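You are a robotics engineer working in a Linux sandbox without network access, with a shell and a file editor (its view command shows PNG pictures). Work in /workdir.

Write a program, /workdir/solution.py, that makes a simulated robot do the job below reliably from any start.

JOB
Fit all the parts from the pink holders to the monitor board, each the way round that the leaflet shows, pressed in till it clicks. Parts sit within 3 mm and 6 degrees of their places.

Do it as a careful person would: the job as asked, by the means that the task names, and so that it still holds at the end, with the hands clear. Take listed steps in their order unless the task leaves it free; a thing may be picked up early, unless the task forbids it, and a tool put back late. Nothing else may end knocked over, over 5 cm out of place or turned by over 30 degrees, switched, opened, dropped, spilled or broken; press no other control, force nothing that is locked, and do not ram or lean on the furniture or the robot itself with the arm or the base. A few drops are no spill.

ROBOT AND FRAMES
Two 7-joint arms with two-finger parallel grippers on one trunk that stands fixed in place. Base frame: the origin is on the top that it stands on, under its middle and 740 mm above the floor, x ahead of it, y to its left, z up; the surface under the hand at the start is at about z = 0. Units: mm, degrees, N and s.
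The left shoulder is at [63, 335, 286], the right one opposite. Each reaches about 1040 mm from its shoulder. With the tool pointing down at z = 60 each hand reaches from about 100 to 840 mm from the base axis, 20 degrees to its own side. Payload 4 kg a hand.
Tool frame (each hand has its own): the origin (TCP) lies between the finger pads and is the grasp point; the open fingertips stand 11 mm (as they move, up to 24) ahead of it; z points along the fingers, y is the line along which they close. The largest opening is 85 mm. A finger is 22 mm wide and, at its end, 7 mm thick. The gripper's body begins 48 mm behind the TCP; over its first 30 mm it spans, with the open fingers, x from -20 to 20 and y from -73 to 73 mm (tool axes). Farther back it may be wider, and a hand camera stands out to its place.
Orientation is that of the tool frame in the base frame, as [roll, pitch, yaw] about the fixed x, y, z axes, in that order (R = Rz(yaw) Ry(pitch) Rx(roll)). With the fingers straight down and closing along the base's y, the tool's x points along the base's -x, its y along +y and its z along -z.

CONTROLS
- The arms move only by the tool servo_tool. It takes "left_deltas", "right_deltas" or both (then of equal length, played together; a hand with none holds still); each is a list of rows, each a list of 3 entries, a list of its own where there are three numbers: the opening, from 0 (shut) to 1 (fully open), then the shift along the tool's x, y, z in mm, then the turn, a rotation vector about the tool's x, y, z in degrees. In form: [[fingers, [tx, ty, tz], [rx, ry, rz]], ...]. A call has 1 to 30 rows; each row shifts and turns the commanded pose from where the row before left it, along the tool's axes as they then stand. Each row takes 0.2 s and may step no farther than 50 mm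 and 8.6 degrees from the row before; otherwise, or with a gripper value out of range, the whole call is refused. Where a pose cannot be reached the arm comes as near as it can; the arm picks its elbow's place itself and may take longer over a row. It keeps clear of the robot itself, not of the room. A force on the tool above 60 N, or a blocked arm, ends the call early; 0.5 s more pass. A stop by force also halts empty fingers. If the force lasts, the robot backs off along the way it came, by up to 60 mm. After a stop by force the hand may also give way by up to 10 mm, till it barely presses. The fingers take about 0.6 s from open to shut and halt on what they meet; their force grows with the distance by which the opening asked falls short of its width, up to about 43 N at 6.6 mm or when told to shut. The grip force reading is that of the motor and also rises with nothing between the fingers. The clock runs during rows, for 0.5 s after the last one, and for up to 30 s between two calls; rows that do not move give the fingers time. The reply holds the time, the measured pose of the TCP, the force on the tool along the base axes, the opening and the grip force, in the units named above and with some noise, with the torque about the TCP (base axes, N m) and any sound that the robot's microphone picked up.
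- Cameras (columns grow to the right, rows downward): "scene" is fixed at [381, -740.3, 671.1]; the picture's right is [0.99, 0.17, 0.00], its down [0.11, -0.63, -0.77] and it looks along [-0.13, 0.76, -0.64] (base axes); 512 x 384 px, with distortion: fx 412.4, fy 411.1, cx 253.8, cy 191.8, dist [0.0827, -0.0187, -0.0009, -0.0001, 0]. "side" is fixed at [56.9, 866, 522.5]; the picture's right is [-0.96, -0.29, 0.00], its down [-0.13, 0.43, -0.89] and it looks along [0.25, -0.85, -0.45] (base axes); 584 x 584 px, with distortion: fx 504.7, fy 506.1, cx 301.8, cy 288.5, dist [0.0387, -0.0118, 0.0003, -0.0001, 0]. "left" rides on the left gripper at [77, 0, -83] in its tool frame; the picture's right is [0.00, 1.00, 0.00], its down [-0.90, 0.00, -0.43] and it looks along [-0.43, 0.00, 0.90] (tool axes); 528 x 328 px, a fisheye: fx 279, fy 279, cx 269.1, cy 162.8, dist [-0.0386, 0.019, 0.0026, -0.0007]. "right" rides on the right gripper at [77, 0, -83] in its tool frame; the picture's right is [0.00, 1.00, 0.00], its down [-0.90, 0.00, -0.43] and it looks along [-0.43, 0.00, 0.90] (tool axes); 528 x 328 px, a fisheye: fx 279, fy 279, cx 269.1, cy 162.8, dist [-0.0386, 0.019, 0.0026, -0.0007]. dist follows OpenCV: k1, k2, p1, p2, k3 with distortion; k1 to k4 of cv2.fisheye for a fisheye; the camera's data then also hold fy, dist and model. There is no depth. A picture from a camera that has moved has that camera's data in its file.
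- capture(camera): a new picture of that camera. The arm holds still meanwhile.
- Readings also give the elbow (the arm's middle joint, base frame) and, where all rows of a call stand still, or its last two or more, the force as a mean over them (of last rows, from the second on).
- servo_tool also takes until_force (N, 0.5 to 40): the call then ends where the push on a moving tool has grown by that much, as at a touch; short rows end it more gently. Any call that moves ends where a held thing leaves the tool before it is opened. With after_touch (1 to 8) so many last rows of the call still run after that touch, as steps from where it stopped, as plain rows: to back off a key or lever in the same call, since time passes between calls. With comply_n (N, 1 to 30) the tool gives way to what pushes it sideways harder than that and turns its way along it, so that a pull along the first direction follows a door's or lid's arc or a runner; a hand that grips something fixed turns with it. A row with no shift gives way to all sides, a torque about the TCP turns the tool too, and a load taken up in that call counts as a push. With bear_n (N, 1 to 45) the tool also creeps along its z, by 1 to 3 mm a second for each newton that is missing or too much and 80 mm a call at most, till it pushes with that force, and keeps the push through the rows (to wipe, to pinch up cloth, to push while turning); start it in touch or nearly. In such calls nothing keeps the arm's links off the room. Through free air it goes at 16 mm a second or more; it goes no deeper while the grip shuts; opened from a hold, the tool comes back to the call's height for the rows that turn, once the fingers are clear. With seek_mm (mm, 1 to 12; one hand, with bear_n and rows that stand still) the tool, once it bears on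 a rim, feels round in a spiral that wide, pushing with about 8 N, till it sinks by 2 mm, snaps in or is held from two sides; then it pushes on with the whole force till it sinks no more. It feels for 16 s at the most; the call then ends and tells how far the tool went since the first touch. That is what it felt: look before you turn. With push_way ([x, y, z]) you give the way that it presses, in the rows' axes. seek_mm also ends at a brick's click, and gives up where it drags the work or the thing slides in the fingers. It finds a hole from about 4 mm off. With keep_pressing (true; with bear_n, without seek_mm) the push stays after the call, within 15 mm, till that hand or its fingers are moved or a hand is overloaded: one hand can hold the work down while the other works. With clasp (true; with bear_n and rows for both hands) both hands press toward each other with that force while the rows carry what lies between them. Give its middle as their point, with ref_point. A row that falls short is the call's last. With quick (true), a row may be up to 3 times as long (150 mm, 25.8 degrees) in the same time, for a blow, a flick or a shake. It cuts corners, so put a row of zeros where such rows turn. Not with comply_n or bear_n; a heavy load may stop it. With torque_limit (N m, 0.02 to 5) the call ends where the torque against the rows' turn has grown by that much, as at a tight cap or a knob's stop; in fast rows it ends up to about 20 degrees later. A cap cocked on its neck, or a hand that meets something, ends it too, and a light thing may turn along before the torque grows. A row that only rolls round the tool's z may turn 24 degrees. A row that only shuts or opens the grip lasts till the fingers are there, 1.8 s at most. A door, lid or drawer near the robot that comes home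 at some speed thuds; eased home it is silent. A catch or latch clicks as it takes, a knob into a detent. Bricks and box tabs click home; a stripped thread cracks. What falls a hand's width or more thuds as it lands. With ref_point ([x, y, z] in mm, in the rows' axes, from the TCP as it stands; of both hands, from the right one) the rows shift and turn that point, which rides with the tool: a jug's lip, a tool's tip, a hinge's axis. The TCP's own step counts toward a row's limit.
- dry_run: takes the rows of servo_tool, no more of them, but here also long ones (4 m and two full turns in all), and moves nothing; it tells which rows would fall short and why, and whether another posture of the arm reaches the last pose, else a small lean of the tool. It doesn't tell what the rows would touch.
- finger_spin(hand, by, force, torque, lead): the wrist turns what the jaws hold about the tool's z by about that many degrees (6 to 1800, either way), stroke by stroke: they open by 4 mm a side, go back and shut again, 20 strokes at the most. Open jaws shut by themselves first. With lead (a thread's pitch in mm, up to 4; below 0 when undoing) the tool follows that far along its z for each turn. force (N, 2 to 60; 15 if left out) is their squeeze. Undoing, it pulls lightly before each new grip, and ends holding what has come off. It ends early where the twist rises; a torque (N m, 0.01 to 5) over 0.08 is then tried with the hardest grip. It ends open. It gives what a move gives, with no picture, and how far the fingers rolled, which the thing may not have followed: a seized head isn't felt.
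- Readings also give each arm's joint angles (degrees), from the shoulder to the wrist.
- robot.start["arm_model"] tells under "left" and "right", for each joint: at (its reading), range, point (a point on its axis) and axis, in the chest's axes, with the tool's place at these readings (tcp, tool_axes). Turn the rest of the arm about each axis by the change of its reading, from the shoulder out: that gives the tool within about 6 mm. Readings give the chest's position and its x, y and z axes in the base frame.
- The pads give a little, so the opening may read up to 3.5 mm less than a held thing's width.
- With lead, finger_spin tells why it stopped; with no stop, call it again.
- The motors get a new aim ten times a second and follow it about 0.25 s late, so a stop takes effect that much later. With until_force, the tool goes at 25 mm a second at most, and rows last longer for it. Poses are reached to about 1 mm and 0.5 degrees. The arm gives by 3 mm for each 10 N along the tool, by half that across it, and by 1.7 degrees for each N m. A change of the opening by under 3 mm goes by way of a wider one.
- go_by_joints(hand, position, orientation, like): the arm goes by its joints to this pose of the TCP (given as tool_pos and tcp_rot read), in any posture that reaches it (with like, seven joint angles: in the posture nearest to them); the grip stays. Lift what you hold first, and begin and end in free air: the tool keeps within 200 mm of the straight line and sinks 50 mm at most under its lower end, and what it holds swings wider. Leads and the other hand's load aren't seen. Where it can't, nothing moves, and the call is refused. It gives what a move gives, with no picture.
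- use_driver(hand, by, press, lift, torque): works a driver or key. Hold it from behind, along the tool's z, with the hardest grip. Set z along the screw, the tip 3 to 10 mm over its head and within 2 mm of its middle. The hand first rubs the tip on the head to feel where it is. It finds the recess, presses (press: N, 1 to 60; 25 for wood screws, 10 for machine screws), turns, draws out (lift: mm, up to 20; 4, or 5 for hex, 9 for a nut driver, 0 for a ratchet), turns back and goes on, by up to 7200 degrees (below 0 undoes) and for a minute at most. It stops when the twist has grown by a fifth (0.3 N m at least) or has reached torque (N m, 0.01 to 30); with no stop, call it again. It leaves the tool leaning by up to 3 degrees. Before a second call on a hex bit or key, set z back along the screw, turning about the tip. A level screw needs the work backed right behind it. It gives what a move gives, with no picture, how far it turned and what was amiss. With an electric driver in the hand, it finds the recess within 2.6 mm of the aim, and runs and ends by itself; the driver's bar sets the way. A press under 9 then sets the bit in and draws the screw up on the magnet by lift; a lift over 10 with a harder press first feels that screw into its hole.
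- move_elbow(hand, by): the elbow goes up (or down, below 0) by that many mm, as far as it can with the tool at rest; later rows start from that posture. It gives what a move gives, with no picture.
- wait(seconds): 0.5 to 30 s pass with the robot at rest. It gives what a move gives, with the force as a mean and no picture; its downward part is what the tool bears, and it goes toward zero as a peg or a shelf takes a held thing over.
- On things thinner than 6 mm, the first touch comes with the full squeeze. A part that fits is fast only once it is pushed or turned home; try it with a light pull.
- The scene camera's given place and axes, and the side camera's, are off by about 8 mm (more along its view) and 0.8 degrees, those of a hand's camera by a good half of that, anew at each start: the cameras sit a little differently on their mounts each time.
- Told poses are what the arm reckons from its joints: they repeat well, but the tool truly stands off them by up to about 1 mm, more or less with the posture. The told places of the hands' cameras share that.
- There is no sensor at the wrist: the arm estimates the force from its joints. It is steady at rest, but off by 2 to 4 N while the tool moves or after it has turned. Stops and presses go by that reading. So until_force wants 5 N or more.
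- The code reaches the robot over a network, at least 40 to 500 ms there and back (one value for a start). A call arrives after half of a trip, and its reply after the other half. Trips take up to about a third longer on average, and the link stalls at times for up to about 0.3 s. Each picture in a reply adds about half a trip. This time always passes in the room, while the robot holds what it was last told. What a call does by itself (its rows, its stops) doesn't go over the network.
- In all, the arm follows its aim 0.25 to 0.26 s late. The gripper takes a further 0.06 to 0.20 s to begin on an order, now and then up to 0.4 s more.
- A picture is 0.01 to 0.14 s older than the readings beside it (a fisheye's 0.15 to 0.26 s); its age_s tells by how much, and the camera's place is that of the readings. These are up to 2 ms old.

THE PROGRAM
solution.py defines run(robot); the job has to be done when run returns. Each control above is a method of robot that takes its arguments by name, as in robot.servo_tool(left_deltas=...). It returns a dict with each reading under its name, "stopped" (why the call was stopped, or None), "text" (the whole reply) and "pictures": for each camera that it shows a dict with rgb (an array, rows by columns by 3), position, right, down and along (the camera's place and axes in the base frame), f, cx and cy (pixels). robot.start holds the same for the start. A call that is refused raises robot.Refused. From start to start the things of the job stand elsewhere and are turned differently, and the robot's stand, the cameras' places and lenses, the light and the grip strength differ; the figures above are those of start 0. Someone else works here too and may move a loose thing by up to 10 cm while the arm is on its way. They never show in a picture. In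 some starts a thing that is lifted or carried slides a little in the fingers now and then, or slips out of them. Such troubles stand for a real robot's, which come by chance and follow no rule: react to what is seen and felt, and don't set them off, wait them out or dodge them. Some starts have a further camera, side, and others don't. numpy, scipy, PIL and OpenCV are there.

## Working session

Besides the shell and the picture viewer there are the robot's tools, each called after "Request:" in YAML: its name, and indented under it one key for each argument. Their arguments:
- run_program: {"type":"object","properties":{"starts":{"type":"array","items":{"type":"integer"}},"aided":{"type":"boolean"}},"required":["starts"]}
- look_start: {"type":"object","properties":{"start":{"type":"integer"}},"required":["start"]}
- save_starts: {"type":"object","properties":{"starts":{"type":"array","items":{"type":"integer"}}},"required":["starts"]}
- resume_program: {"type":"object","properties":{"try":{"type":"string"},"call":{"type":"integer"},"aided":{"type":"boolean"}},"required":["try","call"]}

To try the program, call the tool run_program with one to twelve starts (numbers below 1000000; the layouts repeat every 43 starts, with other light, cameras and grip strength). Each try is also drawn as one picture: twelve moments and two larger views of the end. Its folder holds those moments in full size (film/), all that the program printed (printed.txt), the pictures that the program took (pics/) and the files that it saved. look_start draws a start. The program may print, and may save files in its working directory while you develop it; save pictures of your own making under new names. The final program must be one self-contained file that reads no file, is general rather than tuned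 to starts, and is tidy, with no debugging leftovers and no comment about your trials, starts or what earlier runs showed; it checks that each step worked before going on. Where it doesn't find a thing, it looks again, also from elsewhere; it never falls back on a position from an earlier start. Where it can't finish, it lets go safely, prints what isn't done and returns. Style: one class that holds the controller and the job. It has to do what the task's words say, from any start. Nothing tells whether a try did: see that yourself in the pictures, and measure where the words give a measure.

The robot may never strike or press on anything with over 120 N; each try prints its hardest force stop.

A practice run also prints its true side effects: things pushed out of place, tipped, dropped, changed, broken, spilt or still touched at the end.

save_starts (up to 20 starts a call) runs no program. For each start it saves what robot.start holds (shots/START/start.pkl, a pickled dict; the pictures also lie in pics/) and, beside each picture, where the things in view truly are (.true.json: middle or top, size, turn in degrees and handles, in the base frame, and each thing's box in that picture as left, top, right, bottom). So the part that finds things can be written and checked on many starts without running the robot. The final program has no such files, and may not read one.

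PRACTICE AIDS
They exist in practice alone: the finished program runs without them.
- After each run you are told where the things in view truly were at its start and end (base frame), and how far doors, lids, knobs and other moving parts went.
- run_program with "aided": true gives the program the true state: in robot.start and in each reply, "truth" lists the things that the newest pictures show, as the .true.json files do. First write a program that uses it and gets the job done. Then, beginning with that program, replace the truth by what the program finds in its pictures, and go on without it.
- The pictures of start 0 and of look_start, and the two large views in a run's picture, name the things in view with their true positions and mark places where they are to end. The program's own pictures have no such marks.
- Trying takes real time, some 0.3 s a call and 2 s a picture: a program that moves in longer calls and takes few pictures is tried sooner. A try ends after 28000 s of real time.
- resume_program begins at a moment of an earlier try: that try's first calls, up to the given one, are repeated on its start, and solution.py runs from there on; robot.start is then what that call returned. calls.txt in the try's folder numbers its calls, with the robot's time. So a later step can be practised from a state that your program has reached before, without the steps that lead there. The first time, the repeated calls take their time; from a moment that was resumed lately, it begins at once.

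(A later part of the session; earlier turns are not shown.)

```bash
cd /workdir && cat src/g_job.py
```

```text
# ---------------------------------------------------------------- the controller and the job

# For the left hand; the right one takes their mirror images.
PARKING = 180, 600, 320
SURVEY_POINTS = (230, 400, 260), (440, 390, 305), (380, 230, 240), (220, 170, 240), (330, 40, 240)
BOARD_VIEWS = (-90, 0, 230), (-170, -10, 190), (-20, 20, 200), (-90, 25, 185)
SPOTTING_ORDER = 'display', 'controller', 'clock', 'card', 'buzzer', 'relay', 'green plug', 'orange plug', 'knob', \
    'red fuse', 'yellow fuse'
SQUEEZE = 3.5
ATTEMPTS = 9


class BoardAssembly:
    """Moves the arms, keeps a model of the bench, and fits the parts. Whatever goes wrong raises RuntimeError."""

    def __init__(self, robot):
        self.robot, self.readings, self.sounds = robot, robot.start, ''
        self.random = np.random.default_rng(0)
        self.openings = dict.fromkeys(SIDES, FULL_OPENING)
        self.parked = set()
        self.mounts, self.table_colours = {}, {}
        self.board = self.bench = self.leaflet = self.held = None
        self.holders, self.loose, self.fitted, self.surveys, self.doubtful = [], [], [], 0, True
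        self.room = room_among([(model('stand'), np.eye(4)), (model('unseen'), np.eye(4))])

    # ------------------------------------------------------------ moving

    def command(self, control, **arguments):
        """Runs a control, and tells why it stopped early if it did."""
        self.readings = getattr(self.robot, control)(**arguments)
        self.sounds += f" {self.readings.get('heard', '')}"
        stopped = self.readings['stopped']
        if self.held and stopped and 'left the tool' in stopped:
            self.lose_part()
        return stopped

    def tool(self, hand):
        turn = Rotation.from_euler('xyz', self.readings[f'{hand}_tcp_rot'], degrees=True)
        return pose(self.readings[f'{hand}_tool_pos'], turn.as_rotvec(degrees=True))

    def joints(self, hand):
        return np.array(self.readings[f'{hand}_joint angles'])

    def bulk(self, hand):
        """Points all over a hand and what it holds, in its tool frame."""
        points = hand_points(round(self.openings[hand]), 12)
        if self.held and self.held.hand == hand:
            return np.vstack([points, apply(inverse(self.held.tool), shell(SHAPES[self.held.kind], 6))])
        return points

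    def servo(self, hand, steps, **options):
        rows = [[self.openings[hand] / FULL_OPENING, list(map(float, shift)), list(map(float, turn))] for shift, turn in steps]
        return self.command('servo_tool', **{f'{hand}_deltas': rows}, **options)

    def stand(self, hand, count, **options):
        return self.servo(hand, [((0, 0, 0), (0, 0, 0))] * count, **options)

    def set_fingers(self, hand, opening):
        if opening != self.openings[hand]:
            self.openings[hand] = opening
            self.stand(hand, 5)

    def glide(self, hand, goal, step=15, **options):
        """Goes straight to a tool pose, and tells whether it stopped on the way."""
        change = inverse(self.tool(hand)) @ goal
        shift, turn = change[:3, 3], rotation_of(change)
        count = min(28, math.ceil(max(np.linalg.norm(shift) / step, np.linalg.norm(turn) / 3, 1)))
        steps = [(shift @ pose(turn=turn * index / count)[:3, :3] / count, turn / count) for index in range(count)]
        return self.servo(hand, steps + [((0, 0, 0), (0, 0, 0))] * (1 if options else 2), **options)

    def feel_to(self, hand, goal, slack):
        """Goes gently to a tool pose; something must not stop it more than the slack short of it."""
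        for _ in range(3):
            before = math.dist(self.tool(hand)[:3, 3], goal[:3, 3])
            self.glide(hand, goal, 5, until_force=7)
            left = math.dist(self.tool(hand)[:3, 3], goal[:3, 3])
            if left < slack:
                return
            if before - left < 1.5:
                break
        self.doubtful = True
        raise RuntimeError('something is in the way')

    def rise(self, hand, *more_points):
        """Draws a hand up till it is free to travel."""
        points, here = np.vstack([self.bulk(hand), *more_points]), self.tool(hand)
        if clearance(self.room.travel, apply(here, points)) < 2:
            above = lifted(here, points, self.room) if self.held else pose_above(here, points, self.room)
            way = above[:3, 3] - here[:3, 3]
            self.glide(hand, pose(way * min(1, 150 / np.linalg.norm(way))) @ here, 10)

    def travel(self, hand, goal, below=None, opening=None):
        """Takes a hand round everything to a tool pose, in a posture from which it can go on to the pose below."""
        opening = opening or self.openings[hand]
        self.rise(hand, hand_points(round(opening), 12))
        self.set_fingers(hand, opening)
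        self.parked.discard(hand)
        refused = []
        for _ in range(6):
            route = plan_route(hand, (self.joints(hand), self.tool(hand)), goal, goal if below is None else below,
                               self.bulk(hand), self.room, refused)
            if not route:
                break
            try:
                for joints, tool in route:
                    angles = Rotation.from_matrix(tool[:3, :3]).as_euler('xyz', degrees=True)
                    if self.command('go_by_joints', hand=hand, position=tool[:3, 3].tolist(),
                                    orientation=angles.tolist(), like=joints.tolist()):
                        self.doubtful = True
                        raise RuntimeError('the arm was stopped on its way')
                return
            except self.robot.Refused:
                refused.append(joints)
        raise RuntimeError('the arm finds no way')

    def travel_to_easiest(self, hand, goals):
        def effort(goal):
            joints, costs = clear_postures(hand, goal, self.room)
            return (costs + joint_gap(joints, self.joints(hand)) / 60).min(initial=np.inf)

        self.travel(hand, min(goals, key=effort))

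    def park(self, hand):
        if hand not in self.parked:
            place = np.multiply(PARKING, (1, SIDES[hand], 1))
            self.travel_to_easiest(hand, [yawed(yaw, place) @ DOWN for yaw in range(0, 360, 45)])
            self.parked.add(hand)

    def make_way_for(self, hand):
        self.park(next(other for other in SIDES if other != hand))

    # ------------------------------------------------------------ looking

    def look(self, hand):
        """A view from a hand's camera, with its colours balanced on the table."""
        self.command('wait', seconds=0.5)
        picture = self.robot.capture(camera=hand)['pictures'][hand]
        colour = table_colour(picture['rgb'])
        if colour is not None:
            self.table_colours[hand] = colour
        gain = np.float32(MATERIALS['table'][0]) / np.float32(self.table_colours.get(hand, MATERIALS['table'][0]))
        rgb = np.minimum(picture['rgb'] * gain, 255 * gain.min())
        turn = Rotation.from_matrix(np.transpose([picture[axis] for axis in ('right', 'down', 'along')]))
        return SimpleNamespace(
            pose=pose(picture['position'], turn.as_rotvec(degrees=True)) @ self.mounts.get(hand, np.eye(4)),
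            rgb=rgb, smooth=np.sqrt(cv2.GaussianBlur(rgb, (0, 0), 0.5) + 8), dist=picture['dist'],
            focal=np.array([picture['f'], picture['fy']]), centre=np.array([picture['cx'], picture['cy']]),
            fingers=(body(finger_solids(self.readings[f'{hand}_opening'])), self.tool(hand)))

    def look_from(self, hand, tools):
        """Views from those of the tool poses that the hand can reach."""
        self.make_way_for(hand)
        views, opening = [], self.openings[hand] if self.held else FULL_OPENING
        for tool in tools:
            tool = lifted(tool, np.vstack([self.bulk(hand), hand_points(round(opening), 12)]), self.room)
            if len(clear_postures(hand, tool, self.room)[0]):
                self.travel(hand, tool, opening=opening)
                views.append(self.look(hand))
        return views

    def board_views(self, hand):
        tools = []
        for yaw, pitch, distance in BOARD_VIEWS:
            tools.append(yawed(yaw * SIDES[hand]) @ pose(turn=(0, pitch, 0)) @ DOWN)
            tools[-1][:3, 3] = self.board[:3, 3] + (0, 0, 15) - tools[-1][:3, :3] @ (CAMERA + distance * CAMERA_AXIS)
        return self.look_from(hand, tools)

    def things(self, without=None):
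        """All that is known to be on the bench, as (shape, pose)."""
        return [(model('stand'), np.eye(4)), (model('bench'), self.board), (model('leaflet'), self.leaflet),
                (model('board'), self.board), *self.holders, *self.fitted_things(),
                *((model(part.kind), part.place) for part in self.loose if part is not without)]

    def fitted_things(self):
        return [(model(kind), self.board @ seat) for kind, seat in self.fitted]

    def ground(self):
        return height_map([(model('board'), self.board), *self.holders])

    def refit_board(self, views, reaches, things=()):
        """Updates the board's pose, and gives it as these views show it; None if they don't."""
        seen, share = fit_edges(views, model('board'), self.board, (5, 5, 1, 0.3, 0.3, 3), reaches,
                                [*self.fitted_things(), *things], 2.5)
        if share < 0.3:
            return None
        self.board = yawed(math.degrees(math.atan2(seen[1, 0], seen[0, 0])), seen[:3, 3] * (1, 1, 0))
        return seen

    def survey(self):
        """Looks over the whole bench, each time from other places, and finds all that is on it."""
        by_hand, swing = {}, min(self.surveys, 1)
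        self.surveys += 1
        for hand, side in SIDES.items():
            by_hand[hand] = self.look_from(hand, [
                yawed(-90 * side + swing * self.random.uniform(-35, 35),
                      np.add((x, y * side + 30, z), swing * self.random.uniform(-30, 30, 3))) @ DOWN
                for x, y, z in SURVEY_POINTS])
        views = by_hand['left'] + by_hand['right']
        self.find_fixtures(views)
        for hand in reversed(SIDES):
            if hand not in self.mounts:
                self.calibrate(hand, by_hand[hand])
        self.find_fixtures(views)
        if self.refit_board(best_views(views, self.board[:3, 3], [], 4), (9, 7, 5, 3, 2, 1.5)) is None:
            raise RuntimeError('the board does not show clearly')
        self.loose, self.holders = [], []
        self.holders = find_holders(views, self.things())
        ground = self.ground()
        for kind in sorted((kind for kind, _ in STEPS[len(self.fitted):]), key=SPOTTING_ORDER.index):
            part = spot_part(views, kind, self.bench, ground, self.things())
            if part:
                self.loose.append(part)
        self.room, self.doubtful = room_among(self.things()), False

    def find_fixtures(self, views):
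        bare, board = mosaic(views, bench_grid(2.5), set(), [])[TABLE], find_board(views)
        leaflet = None if board is None else find_leaflet(views, bare, board)
        if leaflet is None:
            raise RuntimeError('the board or the leaflet is not in sight')
        self.board, self.leaflet, self.bench = board, leaflet, find_bench(bare)
        self.room = room_among(self.things())

    def calibrate(self, hand, views):
        mount, board, count = calibrate(views + self.board_views(hand), self.board)
        if count < 3:
            raise RuntimeError(f'the {hand} camera cannot be calibrated')
        self.mounts[hand], self.board = mount, board

    def inspect(self, part):
        """Looks at a part closely from three sides, and corrects its pose and its neighbours'."""
        near, turn = apply(part.place, model(part.kind).centre), self.random.uniform(0, 30)
        self.room = room_among(self.things())
        plans = {hand: plan_views(hand, self.joints(hand), near, self.room, self.things(part), turn) for hand in SIDES}
        hand = min(SIDES, key=lambda hand: plans[hand][1] + (hand in self.parked))
        views = self.look_from(hand, plans[hand][0])
        doubtful, self.doubtful = self.doubtful, True
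        if not views:
            raise RuntimeError('it cannot be looked at')
        for index, (shape, place) in enumerate(self.holders):
            if (np.abs(apply(inverse(place), near)[:2]) < (120, 170)).all():
                place, share = fit_edges(views, shape, place, LEVEL, (4, 3, 2, 1.5), self.things(), 3)
                if share < 0.25:
                    raise RuntimeError('a holder has moved')
                self.holders[index] = shape, place
        if (np.abs(apply(inverse(self.board), near)[:2]) < (160, 120)).all() and self.refit_board(views, (4, 3, 2, 1.5)) is None:
            raise RuntimeError('the board has moved')
        ground = self.ground()
        if part.quality:
            seen = fit_part(views, part.kind, near, ground, self.things(part))
        else:
            seen = spot_part(views, part.kind, self.bench, ground, self.things(part))
        if not seen or seen.quality < 0.65 or seen.edges < 0.4:
            raise RuntimeError('it is not where it was')
        part.place, part.quality = seen.place, seen.quality
        for other in self.loose:
            if other is not part and math.dist(other.place[:3, 3], part.place[:3, 3]) < 90:
                seen = track(views, other.kind, other.place, (1.5, 1.5, 1, 3, 3, 3), self.things(other))
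                other.place = seen.place if seen.edges > 0.4 else other.place
        self.doubtful = doubtful

    def see_held_part(self, view):
        """Corrects the grip by where the view shows the part between the fingers."""
        held, tool = self.held, self.tool(self.held.hand)
        seen = track([view], held.kind, tool @ inverse(held.tool), (1.5, 0.5, 0.8, 1, 5, 0.01 if held.kind in ROUND else 1),
                     self.things(), tool[:3, :3])
        if seen.edges < 0.25:
            raise RuntimeError('it does not show clearly between the fingers')
        held.tool = inverse(seen.place) @ tool

    def find_pins(self):
        """Holds the buzzer against the bare bench, where its pins show."""
        held, points = self.held, self.bulk(self.held.hand)
        spot = free_spots(self.bench, self.room, self.tool(held.hand)[:3, 3], 1)[0]
        self.travel_to_easiest(held.hand, [lifted(yawed(yaw, spot) @ DOWN @ pose((45, 0, 0)), points, self.room)
                                           for yaw in range(0, 360, 30)])
        view, tool = self.look(held.hand), self.tool(held.hand)
        self.see_held_part(view)
        held.tool = inverse(spin_to_pins([view], tool @ inverse(held.tool))) @ tool

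    # ------------------------------------------------------------ handling

    def choose_grip(self, part, seat, tolls):
        """A grip that takes the part to its seat, else one that takes it to a better place; and which it is."""
        kind, room = part.kind, room_among(self.things(part))
        source = site(kind, part.place, room, 63, 60)
        target = None if seat is None else site(kind, self.board @ seat, room, 56, 30)
        shows_pins = [kind != 'buzzer' or -38 < group.lean < -22 for group in grips(kind)]
        seat_tolls = np.where(shows_pins, tolls, np.inf)
        grip = target and plan_grip(kind, source, target, seat_tolls)
        if grip:
            return grip, True
        spots = free_spots(self.bench, room_among(self.things()), part.place[:3, 3], 3)
        return plan_detour(kind, source, target, seat_tolls, tolls, resting_places(kind, spots), room), False

    def pick_up(self, part, grip):
        hand, below = grip.hand, grip.source @ grip.tool
        self.make_way_for(hand)
        self.travel(hand, pose_above(below, hand_points(round(grip.opening), 12), self.room), below, grip.opening)
        seen = track([self.look(hand)], part.kind, grip.source, (2, 2, 0.01, 0.01, 0.01, 0.01 if part.kind in ROUND else 1),
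                     self.things(part))
        if seen.edges < 0.3 or math.dist(seen.place[:3, 3], grip.source[:3, 3]) > 5:
            self.doubtful = True
            raise RuntimeError('it has moved')
        below = seen.place @ grip.tool
        self.feel_to(hand, pose(way_out(below) * 30) @ below, 3)
        self.feel_to(hand, below, 2)
        self.set_fingers(hand, grip.width - SQUEEZE)
        if not -2 < self.readings[f'{hand}_opening'] - grip.width < 3:
            self.set_fingers(hand, grip.opening)
            raise RuntimeError('the fingers missed it')
        grip.tool, self.held = inverse(seen.place) @ self.tool(hand), grip
        self.loose.remove(part)
        self.room = room_among(self.things())
        self.rise(hand)
        self.check_hold()

    def check_hold(self):
        hand = self.held.hand
        if self.readings[f'{hand}_opening'] < self.openings[hand] + 1.2 and self.readings[f'{hand}_opening'] < self.held.width - 2.5:
            self.lose_part()

    def lose_part(self):
        """Notes that the held part lies somewhere under the hand."""
        held, self.held = self.held, None
        place = self.tool(held.hand) @ inverse(held.tool)
        place[2, 3] -= lowest(held.kind, place) - height_at(self.room.heights, place[:3, 3])
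        self.loose.insert(0, SimpleNamespace(kind=held.kind, place=place, quality=0))
        raise RuntimeError('it slipped out of the fingers')

    def placing(self, place):
        """The cost of putting the held part at a place, and how far the fingers may open there."""
        tool = pose((0, 0, 1.5)) @ place @ self.held.tool
        if np.isinf(leaning_cost(tool, 70, 40)):
            return np.inf, 0
        costs, openings = hold_costs(tool, self.held.width, np.zeros((1, 3)), self.room)
        return costs[list(SIDES).index(self.held.hand), 0] + leaning_cost(tool, 70, 40), openings[0]

    def carry_over(self, places):
        """Carries the held part to over the best of some places, and gives that place's index."""
        costs = [self.placing(place)[0] for place in places]
        if np.isinf(min(costs)):
            raise RuntimeError('the hand has no room to put it there')
        hand, below = self.held.hand, places[np.argmin(costs)] @ self.held.tool
        self.travel(hand, lifted(below, self.bulk(hand), self.room), below)
        self.check_hold()
        return int(np.argmin(costs))

    def let_go(self, opening):
        hand, self.held = self.held.hand, None
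        self.set_fingers(hand, opening)
        self.room = room_among(self.things())
        self.rise(hand)

    def put_down(self, places):
        """Lowers the held part till it touches at one of the places, and lets go."""
        held, place = self.held, places[self.carry_over(places)]
        opening = self.placing(place)[1]
        self.glide(held.hand, pose((0, 0, 8)) @ place @ held.tool, 5, until_force=7)
        self.glide(held.hand, pose((0, 0, -1)) @ place @ held.tool, 1, until_force=5)
        self.loose.insert(0, SimpleNamespace(kind=held.kind, place=self.tool(held.hand) @ inverse(held.tool), quality=0))
        self.let_go(opening)

    def put_aside(self):
        """Gets rid of the held part gently, on the bare bench or where it came from."""
        held = self.held
        self.rise(held.hand)
        places = resting_places(held.kind, free_spots(self.bench, self.room, self.tool(held.hand)[:3, 3], 2))
        places = [place for place in places if np.isfinite(self.placing(place)[0])]
        self.put_down(places or [held.source])

    def aim(self, seat):
        """From a new picture, the tool pose at which the held part would sit in its seat."""
        held, view = self.held, self.look(self.held.hand)
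        self.check_hold()
        self.see_held_part(view)
        board = self.refit_board([view], (6, 4, 2.5, 1.5), [(model(held.kind), self.tool(held.hand) @ inverse(held.tool))])
        if board is None:
            self.doubtful = True
            raise RuntimeError('the board has moved')
        return pose(apply(board, seat[:3, 3]) - apply(self.board, seat[:3, 3])) @ self.board @ seat @ held.tool

    def press(self, seated):
        """Lowers the held part into its socket and presses, and tells whether it clicked."""
        hand, self.sounds = self.held.hand, ''
        down = (-seated[2, :3]).tolist()
        self.glide(hand, pose((0, 0, -1.5)) @ seated, 1, until_force=6)
        if 'snap' not in self.sounds:
            self.stand(hand, 3, bear_n=14, seek_mm=3, push_way=down)
        return self.sounds.rfind('snap') > self.sounds.rfind('pop')

    def insert(self, seat):
        held = self.held
        hand, depth = held.hand, 37 - seat[2, 3] if held.kind == 'knob' else PIN_LENGTH
        if held.kind == 'buzzer':
            self.find_pins()
        seats = equivalent(seat, 2 if held.kind == 'buzzer' else symmetry(held.kind))
        seat = seats[self.carry_over(self.board @ seats)]
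        seated = self.aim(seat)
        for attempt in range(4):
            cost, opening = self.placing(self.board @ seat)
            if np.isinf(cost):
                raise RuntimeError('it has slid too far between the fingers')
            self.feel_to(hand, pose((0, 0, depth + 5)) @ seated, 3)
            self.set_fingers(hand, max(0, held.width - 7))
            seated = self.aim(seat)
            self.glide(hand, pose((0, 0, depth + 2.5)) @ seated)
            if self.press(seated):
                self.fitted.append((held.kind, seat))
                self.let_go(opening)
                return
            self.glide(hand, pose((0, 0, depth + 5)) @ seated)
        raise RuntimeError('it does not click in')

    # ------------------------------------------------------------ the job

    def move_neighbour(self, part):
        """Takes away a loose part that leaves the fingers no room."""
        near = [other for other in self.loose if other is not part and math.dist(other.place[:3, 3], part.place[:3, 3]) < 100]
        if not near:
            raise RuntimeError('the fingers cannot get at it')
        other = near[self.random.integers(len(near))]
        self.inspect(other)
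        grip = self.choose_grip(other, None, np.zeros((len(SIDES), len(grips(other.kind)))))[0]
        if not grip:
            raise RuntimeError('the fingers cannot get at it or its neighbour')
        self.pick_up(other, grip)
        self.put_down([grip.target])

    def attempt(self, kind, seat, tolls):
        """One go at fitting a part or, where no grip allows that, at making it possible."""
        if self.doubtful or all(part.kind != kind for part in self.loose):
            self.survey()
        part = next((part for part in self.loose if part.kind == kind), None)
        if not part:
            raise RuntimeError('it is not in sight')
        self.inspect(part)
        grip, direct = self.choose_grip(part, seat, tolls)
        if not grip:
            self.move_neighbour(part)
            return
        tolls[grip.key] += 0.7
        self.pick_up(part, grip)
        if direct:
            self.insert(seat)
        else:
            self.put_down([grip.target])

    def fit(self, kind, seat):
        """Tries till a part is in its seat, and tells whether it is."""
        tolls, wanted = np.zeros((len(SIDES), len(grips(kind)))), len(self.fitted) + 1
        for _ in range(ATTEMPTS):
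            try:
                if self.held:
                    self.put_aside()
                self.attempt(kind, seat, tolls)
            except (RuntimeError, self.robot.Refused) as trouble:
                print(f'{kind}: {trouble}')
            if len(self.fitted) == wanted:
                return True
        return False

    def clear_hands(self):
        for tidy in ([self.put_aside] if self.held else []) + [lambda hand=hand: self.park(hand) for hand in SIDES]:
            try:
                tidy()
            except (RuntimeError, self.robot.Refused) as trouble:
                print(f'Clearing the hands: {trouble}')

    def run(self):
        for kind, seat in STEPS[len(self.fitted):]:
            if not self.fit(kind, pose(seat)):
                break
        self.clear_hands()
        left = [kind for kind, _ in STEPS[len(self.fitted):]]
        print(f"Not fitted: {', '.join(left)}." if left else 'All parts are fitted.')


def run(robot):
    BoardAssembly(robot).run()
```

```bash
cd /workdir && cat src/a_models.py src/b_geometry.py src/c_hand.py
```

```text
"""Fits the fourteen parts to the monitor board, in the leaflet's order and the way round it shows.

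The hand cameras are calibrated on the board's sockets. Each part is found by its colours, its pose is
fitted with a solid model, and one grip is planned that suits both where it lies and where it goes.
Lengths are in mm and angles in degrees; a pose is a 4 x 4 matrix.
"""
import heapq
import itertools
import math
from functools import lru_cache
from types import SimpleNamespace

import cv2
import numpy as np
from scipy import ndimage
from scipy.optimize import least_squares
from scipy.spatial import ConvexHull
from scipy.spatial.transform import Rotation

# Material: colour in full light, darkest shade as a share of it, gloss.
MATERIALS = {
    'table': ((140, 172, 190), 0.35, 0),
    'pink': ((208, 170, 184), 0.3, 0),
    'board': ((36, 66, 46), 0.3, 14),
    'grey': ((150, 160, 168), 0.15, 0),
    'white': ((216, 228, 226), 0.4, 8),
    'silver': ((205, 224, 233), 0.35, 8),
    'black': ((42, 46, 50), 0.15, 10),
    'red': ((195, 45, 42), 0.35, 18),
    'yellow': ((230, 200, 24), 0.35, 15),
    'orange': ((223, 122, 50), 0.35, 12),
    'green': ((62, 162, 86), 0.3, 12),
    'teal': ((16, 72, 54), 0.3, 15),
    'blue': ((42, 95, 210), 0.35, 15),
    'purple': ((72, 38, 120), 0.35, 15),
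    'copper': ((225, 135, 80), 0.3, 25),
    'gold': ((215, 190, 95), 0.4, 25),
}
NAMES = list(MATERIALS)
TABLE, PINK, BOARD, WHITE, SILVER = (NAMES.index(name) for name in ('table', 'pink', 'board', 'white', 'silver'))


def box(material, x, y, width, depth, bottom, top):
    return material, (x - width / 2, y - depth / 2, bottom), (x + width / 2, y + depth / 2, top), False


def disc(material, x, y, radius, bottom, top):
    return material, (x - radius, y - radius, bottom), (x + radius, y + radius, top), True


def headers(*pins):
    """The black pin blocks under a module, each given by its middle and its length."""
    return [solid for x, length in pins
            for solid in (box('black', x, 0, length, 5, 0, 7), box('black', x, 0, length + 3, 8, 7, 9))]


def fuse(colour):
    return [box(colour, 0, 0, 18.5, 4, 7, 19), box('silver', -4.7, 0, 5.4, 0.8, 0, 7), box('silver', 4.7, 0, 5.4, 0.8, 0, 7)]


def plug(colour, poles):
    places = (np.arange(poles) - (poles - 1) / 2) * 5
    return ([box(colour, 0, 0, poles * 5 + 2.8, 12, 7.4, 22.3), box(colour, 0, 0, poles * 5 - 1.5, 6, 0, 7.4)]
            + [disc('silver', x, 0, 1.7, 22.3, 22.5) for x in places]
            + [box('black', x, y, 2.8, 0.1, 9.7, 13.5) for x in places for y in (-6.05, 6.05)])


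# A part's origin lies between the tips of its pins; seated, its axes are the board's.
SHAPES = {
    'card': [box('white', 0, 0, 33.6, 7.6, 27.6, 36.3), box('board', 0, 0, 33, 1.6, 7.2, 27.6),
             box('red', -11.1, 0, 7.7, 7.4, 36.3, 36.5), box('gold', -6, 0, 15, 1.4, 0, 7.2),
             box('gold', 10.5, 0, 7, 1.4, 0, 7.2)],
    'display': [box('teal', 0, 0, 79.6, 35.6, 9.1, 10.7), box('black', 0, -1.4, 70.6, 24.6, 10.7, 18.6),
                box('blue', 0, -1.4, 64.2, 16.2, 18.6, 18.7), box('yellow', 30, 14.6, 9.8, 5.1, 10.7, 15.6),
                *headers((-26.5, 13), (29, 8))],
    'controller': [box('purple', 0, 0, 51.7, 27.5, 9, 10.6), box('silver', -20, 8.4, 10.5, 7.7, 10.6, 17.6),
                   box('black', 0, 0, 8.4, 7.8, 10.6, 12), box('white', 19.7, -9, 5, 5.4, 10.6, 14.2),
                   *headers((-12.5, 13), (15, 8))],
    'knob': [disc('silver', 0, 0, 9.8, 0, 16.4), disc('black', 0, 0, 3.2, -0.1, 0)],
    'buzzer': [disc('black', 0, 0, 11.2, 7.4, 20.5), disc('white', 0, 0, 5.3, 20.5, 20.6),
               disc('black', 0, 0, 1.4, 20.6, 20.7),
               box('silver', -6.4, 0, 1.9, 1.9, 0, 7.4), box('silver', 6.4, 0, 1.9, 1.9, 0, 7.4)],
    'clock': [box('red', 0, 0, 33.5, 37.5, 9, 10.7), disc('black', 0, 7.8, 10.5, 10.7, 14.3),
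              disc('silver', 0, 7.8, 9.9, 14.3, 16.2), box('black', 0, -11, 9.6, 7.4, 10.7, 12),
              *headers((-7, 10), (10, 5))],
    'relay': [box('blue', 0, 0, 22.5, 15.1, 7.6, 32.4), box('white', -8.1, 0, 4.4, 13.4, 32.4, 32.6),
              box('copper', -6.1, 0, 1.3, 6.3, 0, 7.6), box('copper', 4.9, 0, 6.2, 1.3, 0, 7.6)],
    'red fuse': fuse('red'),
    'yellow fuse': fuse('yellow'),
    'orange plug': plug('orange', 2),
    'green plug': plug('green', 4),
    'board': [box('grey', 0, 0, 244, 164, 0, 4), box('board', 0, 0, 230, 150, 14, 15.6),
              box('silver', 6, 44, 14, 14, 15.6, 24.6), disc('silver', 6, 44, 3, 24.6, 37)]
    + [box(*socket, 15.6, 24.6) for socket in (
        ('grey', -60.3, 44, 71, 10), ('grey', 46, 44, 21.1, 8), ('grey', 89.2, 42, 29.7, 10),
        ('grey', -72.25, -4, 43, 10), ('grey', 4.25, 6, 32.4, 6.5), ('grey', 4.25, -22, 32.4, 6.5),
        ('grey', 4.25, -50, 32.4, 6.5), ('grey', 54.7, 0, 19.6, 11.1), ('grey', 54.7, -42, 19.6, 11.1),
        ('red', 93, 0, 21, 7.45), ('yellow', 93, -42, 21, 7.45), ('green', -88, -50, 23.7, 11.4),
        ('orange', -48, -50, 13.6, 11.4))],
    'wide holder': [box('pink', 0, 0, 152, 256, 0, 5)] + [box('pink', *socket, 5, 14) for socket in (
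        (0, 95, 75, 14), (-24, 30, 46, 14), (50, 30, 17, 15), (-40, -30, 36, 10), (40, -30, 23, 15),
        (-38, -94, 24, 11), (40, -94, 24, 11))],
    'short holder': [box('pink', 0, 0, 152, 256, 0, 5)] + [box('pink', *socket, 5, 14) for socket in (
        (-40, 90, 33, 14), (40, 90, 36, 10), (-40, 28, 23, 15), (40, 28, 36, 10), (-40, -30, 24, 11),
        (40, -30, 27, 15))],
    'sheet': [box('white', 0, 148.5, 420, 297, -1, 0)],
    'pins': [box('silver', x, 0, 1.9, 1.9, 0, 7.4) for x in (-6.4, 6.4)],
    # The rest is room to keep out of, margins included.
    'unseen': [box('white', 970, 0, 1000, 2000, 0, 280), box('white', 0, 0, 2000, 2000, 0, 150)],
    'leaflet': [box('white', 0, 146, 436, 322, -200, 7)],
    'stand': [disc('grey', 0, 0, 68, 0, 115), disc('grey', -15, 0, 50, 0, 300),
              disc('grey', 60, 332, 55, 0, 400), disc('grey', 60, -332, 55, 0, 400)],
    'bench': [box('white', 0, 440, 2000, 110, 0, 2000), box('white', 720, 120, 560, 540, 0, 52),
              box('white', 750, 275, 500, 220, 0, 275)],
}
# The leaflet's order, with each part's seat in the board's frame.
STEPS = [('card', (6, 6, 17.6)), ('card', (6, -22, 17.6)), ('card', (6, -50, 17.6)),
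         ('display', (-60, 44, 17.6)), ('controller', (-72, -4, 17.6)),
         ('clock', (89, 42, 17.6)), ('buzzer', (46, 44, 17.6)), ('knob', (6, 44, 25.4)),
         ('relay', (54, 0, 17.6)), ('relay', (54, -42, 17.6)),
         ('red fuse', (93, 0, 17.6)), ('yellow fuse', (93, -42, 17.6)),
         ('orange plug', (-48, -50, 17.6)), ('green plug', (-88, -50, 17.6))]
LEAFLET_SLOPE = 63
ROUND = 'knob', 'buzzer'
EITHER_WAY = 'buzzer', 'red fuse', 'yellow fuse', 'orange plug', 'green plug'
TOP_HEAVY = 'card', 'red fuse', 'yellow fuse'
PIN_LENGTH = 7
SOCKET_TOPS = np.float32([14, 24.6])


# ---------------------------------------------------------------- geometry

def pose(shift=(0, 0, 0), turn=(0, 0, 0)):
    matrix = np.eye(4)
    matrix[:3, :3] = Rotation.from_rotvec(turn, degrees=True).as_matrix()
    matrix[:3, 3] = shift
    return matrix


def yawed(angle, shift=(0, 0, 0)):
    return pose(shift, (0, 0, angle))


def apply(matrix, points):
    """Moves points by one pose or by a stack of poses."""
    moved = np.asarray(points) @ np.swapaxes(matrix[..., :3, :3], -1, -2)
    return moved + (matrix[..., None, :3, 3] if np.ndim(points) > 1 else matrix[..., :3, 3])


def inverse(matrix):
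    return np.linalg.inv(matrix)


def unit(vectors):
    return vectors / (np.linalg.norm(vectors, axis=-1, keepdims=True) + 1e-12)


def rotation_of(matrix):
    return Rotation.from_matrix(matrix[:3, :3]).as_rotvec(degrees=True)


def angle_between(first, second):
    return float(np.linalg.norm(rotation_of(inverse(first) @ second)))


def sphere(count):
    """Directions spread evenly over the sphere."""
    index = np.arange(count)
    z = 1 - (2 * index + 1) / count
    return np.c_[np.sqrt(1 - z * z) * np.cos(2.39996 * index), np.sqrt(1 - z * z) * np.sin(2.39996 * index), z]


def spaced(low, high, step, least=1):
    count = max(least, round((high - low) / step))
    return low + (np.arange(count) + 0.5) * (high - low) / count


def body(solids):
    materials, low, high, rounded = zip(*solids)
    low, high = np.array(low, float), np.array(high, float)
    size = high.max(0) - low.min(0)
    return SimpleNamespace(solids=solids, material=np.array([NAMES.index(name) for name in materials]), low=low,
                           high=high, rounded=rounded, centre=low.min(0) + size / 2, size=size,
                           area=np.sort(size)[1:].prod())


@lru_cache(None)
def model(kind):
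    return body(SHAPES[kind])


def cast(shape, origin, rays):
    """Distance along each ray to the shape (inf where it misses) and the face met: 3 * solid + axis."""
    rays = np.where(np.abs(rays) < 1e-7, 1e-7, rays).astype(np.float32)
    origin = np.broadcast_to(origin, rays.shape).astype(np.float32)
    best, face = np.full(len(rays), np.inf, np.float32), np.full(len(rays), -1)
    for index, (low, high, rounded) in enumerate(zip(shape.low, shape.high, shape.rounded)):
        first, second = (np.float32(low) - origin).T / rays.T, (np.float32(high) - origin).T / rays.T
        near, far = np.minimum(first, second), np.maximum(first, second)
        if rounded:
            offset = origin[:, :2] - np.float32(low + high)[:2] / 2
            flat = (rays[:, :2] ** 2).sum(1)
            middle = -(offset * rays[:, :2]).sum(1) / flat
            inside = ((high[0] - low[0]) / 2) ** 2 - ((offset + middle[:, None] * rays[:, :2]) ** 2).sum(1)
            half = np.where(inside > 0, np.sqrt(np.abs(inside) / flat), -1)
            near[:2], far[:2] = middle - half, middle + half
        entry, leave = near.max(0), far.min(0)
        hit = (entry < leave) & (leave > 0) & (entry < best)
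        best[hit], face[hit] = entry[hit], 3 * index + near[:, hit].argmax(0)
    return best, face


def shell(solids, step):
    """Points all over the faces and edges of some solids."""
    found = []
    for _, low, high, rounded in solids:
        size = np.subtract(high, low)
        grid = np.array(list(itertools.product(*[np.linspace(-1, 1, math.ceil(side / step) + 1) for side in size])))
        grid = grid[np.abs(grid).max(1) == 1]
        if rounded:
            grid[:, :2] = unit(grid[:, :2]) * np.abs(grid[:, :2]).max(1, keepdims=True)
        found.append(low + (grid + 1) * size / 2)
    return np.vstack(found)


def skin(shape, step):
    """Points on the outer surface of a shape, with their normals, areas and materials."""
    rows = []
    for low, high, rounded, material in zip(shape.low, shape.high, shape.rounded, shape.material):
        middle, size = (low + high) / 2, high - low
        for axis, end in itertools.product((2,) if rounded else range(3), (0, 1)):
            spans = [spaced(low[k], high[k], step, 1 + (size[k] > 2)) if k != axis else [(low, high)[end][k]]
                     for k in range(3)]
            points = list(itertools.product(*spans))
            area = size.prod() / size[axis] / len(points)
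            rows += [(*point, *np.eye(3)[axis] * (2 * end - 1), area, material) for point in points
                     if not rounded or math.dist(point[:2], middle[:2]) < size[0] / 2]
        if rounded:
            places = list(itertools.product(spaced(0, 2 * np.pi, 2 * step / size[0], 6), spaced(low[2], high[2], step)))
            for angle, z in places:
                normal = np.array([math.cos(angle), math.sin(angle), 0])
                rows.append((*(middle + normal * size[0] / 2)[:2], z, *normal,
                             np.pi * size[0] * size[2] / len(places), material))
    rows = np.array(rows, np.float32)
    outside = cast(shape, rows[:, :3] + 0.02 * rows[:, 3:6], rows[:, 3:6])[0] > 0.25
    rows = rows[outside & (rows[:, 6] > 0.05 * step ** 2)]
    return SimpleNamespace(points=rows[:, :3], normals=rows[:, 3:6], area=rows[:, 6], material=rows[:, 7].astype(int))


def outline(shape, eye, step):
    """Points on the edges of a shape seen from the eye, hidden ones included, with their directions."""
    rows = []
    for low, high, rounded in zip(shape.low, shape.high, shape.rounded):
        middle, size = (low + high) / 2, high - low
        if rounded:
            facing = math.atan2(*(eye - middle)[1::-1])
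            grazing = math.acos(min(1, size[0] / 2 / math.dist(eye[:2], middle[:2])))
            places = [(angle, z, False) for angle in spaced(0, 2 * np.pi, 2 * step / size[0], 6)
                      for z in (low[2], high[2])]
            places += [(facing + side, z, True) for side in (grazing, -grazing) for z in spaced(low[2], high[2], step)]
            for angle, z, upright in places:
                c, s = math.cos(angle), math.sin(angle)
                rows.append((middle[0] + c * size[0] / 2, middle[1] + s * size[0] / 2, z,
                             *((0, 0, 1) if upright else (-s, c, 0))))
            continue
        for axis in np.flatnonzero(size > 2.5):
            spans = [spaced(low[k] + 0.8, high[k] - 0.8, step) if k == axis else (low[k], high[k]) for k in range(3)]
            rows += [(*point, *np.eye(3)[axis]) for point in itertools.product(*spans)]
    rows = np.array(rows)
    return rows[:, :3], rows[:, 3:]


# ---------------------------------------------------------------- arms and hands

SIDES = {'left': 1, 'right': -1}
UPPER_ARM, FOREARM, HAND = 420.8, 314.4, 309.5
JOINT_SIGNS = {'left': np.array([-1, 1, 1, 1, 1, 1, 1]), 'right': np.array([1, 1, -1, 1, -1, 1, -1])}
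JOINT_LIMITS = np.array([[-175, 175], [-126, 126], [-175, 175], [2, 145], [-175, 175], [-117, 117], [-175, 175]])
FULL_OPENING = 85
CAMERA = np.array([77, 0, -83])
CAMERA_AXIS = np.array([-0.43, 0, 0.903])
DOWN = pose(turn=(0, 180, 0))
HAND_BODY = [disc('black', 0, 0, 39, -140, -48), box('black', 84, 0, 44, 36, -119, -75),
             box('black', 20, 0, 130, 94, -155, -135), disc('white', 0, 0, 47, -310, -155)]


def shoulder(hand):
    return np.array([60, 332 * SIDES[hand], 285.7])


def tip(opening):
    """How far the fingertips stand ahead of the TCP."""
    return math.sqrt(57.5 ** 2 - (opening / 2 - 5.7) ** 2) - 33


def finger_solids(opening):
    """The two pads, their backs, and the links that carry them."""
    half, end = opening / 2, tip(opening)
    return [box('black', 0, side * (half + inner + thick / 2), width, thick, end - back, end - front)
            for inner, thick, width, back, front in (
                (0, 7.5, 22, 38, 0), (7.5, 6.5, 15, 38, 6.5), (0, 30, 36, 58, 36), (-3, 74 - half, 40, 100, 54))
            for side in (-1, 1)]


@lru_cache(None)
def hand_points(opening, step):
    """Points all over a hand in its tool frame, closest together on the fingers."""
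    fingers = finger_solids(opening)
    return np.vstack([shell(fingers[:4], step), shell(fingers[4:] + HAND_BODY[:2], step + 6), shell(HAND_BODY[2:], 25)])


def arm_at(hand, joints):
    """For rows of joint angles, the tool's poses and points along the middle of the arm."""
    angles = np.atleast_2d(joints) * JOINT_SIGNS[hand]
    upper = Rotation.from_euler('ZYZ', angles[:, :3], degrees=True)
    lower = upper * Rotation.from_euler('Y', angles[:, 3:4], degrees=True)
    last = lower * Rotation.from_euler('ZYZ', angles[:, 4:] + (0, 0, 180), degrees=True)
    elbow = shoulder(hand) + upper.apply((0, 0, UPPER_ARM))
    wrist = elbow + lower.apply((0, 0, FOREARM))
    tools = np.tile(np.eye(4), (len(angles), 1, 1))
    tools[:, :3, :3], tools[:, :3, 3] = last.as_matrix(), wrist + last.apply((0, 0, HAND))
    return tools, elbow[:, None] + np.linspace(0, 1, 9)[:, None] * (wrist - elbow)[:, None]


def postures(hand, tool):
    """The joint angles that put a hand at a pose, and how awkward each set is, the easiest first."""
    wrist = tool[:3, 3] - HAND * tool[:3, 2]
    span, axis = math.dist(wrist, shoulder(hand)), unit(wrist - shoulder(hand))
    if not 200 < span < UPPER_ARM + FOREARM - 15 or abs(axis[2]) > 0.999:
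        return np.zeros((0, 7)), np.zeros(0)
    along = (span ** 2 + UPPER_ARM ** 2 - FOREARM ** 2) / (2 * span)
    up, swivel = unit((0, 0, 1) - axis * axis[2]), np.radians(np.arange(-75, 76, 7.5))[:, None]
    radial = np.cos(swivel) * up + np.sin(swivel) * np.cross(axis, up)
    elbows = shoulder(hand) + along * axis + math.sqrt(UPPER_ARM ** 2 - along ** 2) * radial
    upper, lower = unit(elbows - shoulder(hand)), unit(wrist - elbows)
    hinge = unit(np.cross(upper, lower))

    def three_joints(turns):
        return np.c_[np.arctan2(turns[:, 1, 2], turns[:, 0, 2]), np.arccos(np.clip(turns[:, 2, 2], -1, 1)),
                     np.arctan2(turns[:, 2, 1], -turns[:, 2, 0])]

    angles = np.degrees(np.c_[
        three_joints(np.stack([np.cross(hinge, upper), hinge, upper], 2)), np.arccos((upper * lower).sum(1)),
        three_joints(np.stack([np.cross(hinge, lower), hinge, lower], 1) @ tool[:3, :3] * (-1, -1, 1))])
    angles = np.vstack([angles, angles * (1, -1, 1, 1, 1, 1, 1) + (180, 0, 180, 0, 0, 0, 0)])
    angles = np.vstack([angles, angles * (1, 1, 1, 1, 1, -1, 1) + (0, 0, 0, 0, 180, 0, 180)])
    angles = (angles * JOINT_SIGNS[hand] + 180) % 360 - 180
    margin = np.minimum(angles - JOINT_LIMITS[:, 0], JOINT_LIMITS[:, 1] - angles)
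    costs = (np.tile(swivel[:, 0] / 0.8, 4) ** 2 + (np.maximum(0, 1 - margin / 20) ** 2).sum(1) * 2
             + ((angles[:, [0, 2, 4]] / 130) ** 2).sum(1) + np.maximum(0, 1 - np.abs(angles[:, 5]) / 15)
             + np.maximum(0, 2.5 - angles[:, 3] / 25) ** 2)
    order = [index for index in np.argsort(costs) if margin[index].min() > 3]
    return angles[order], costs[order]
```

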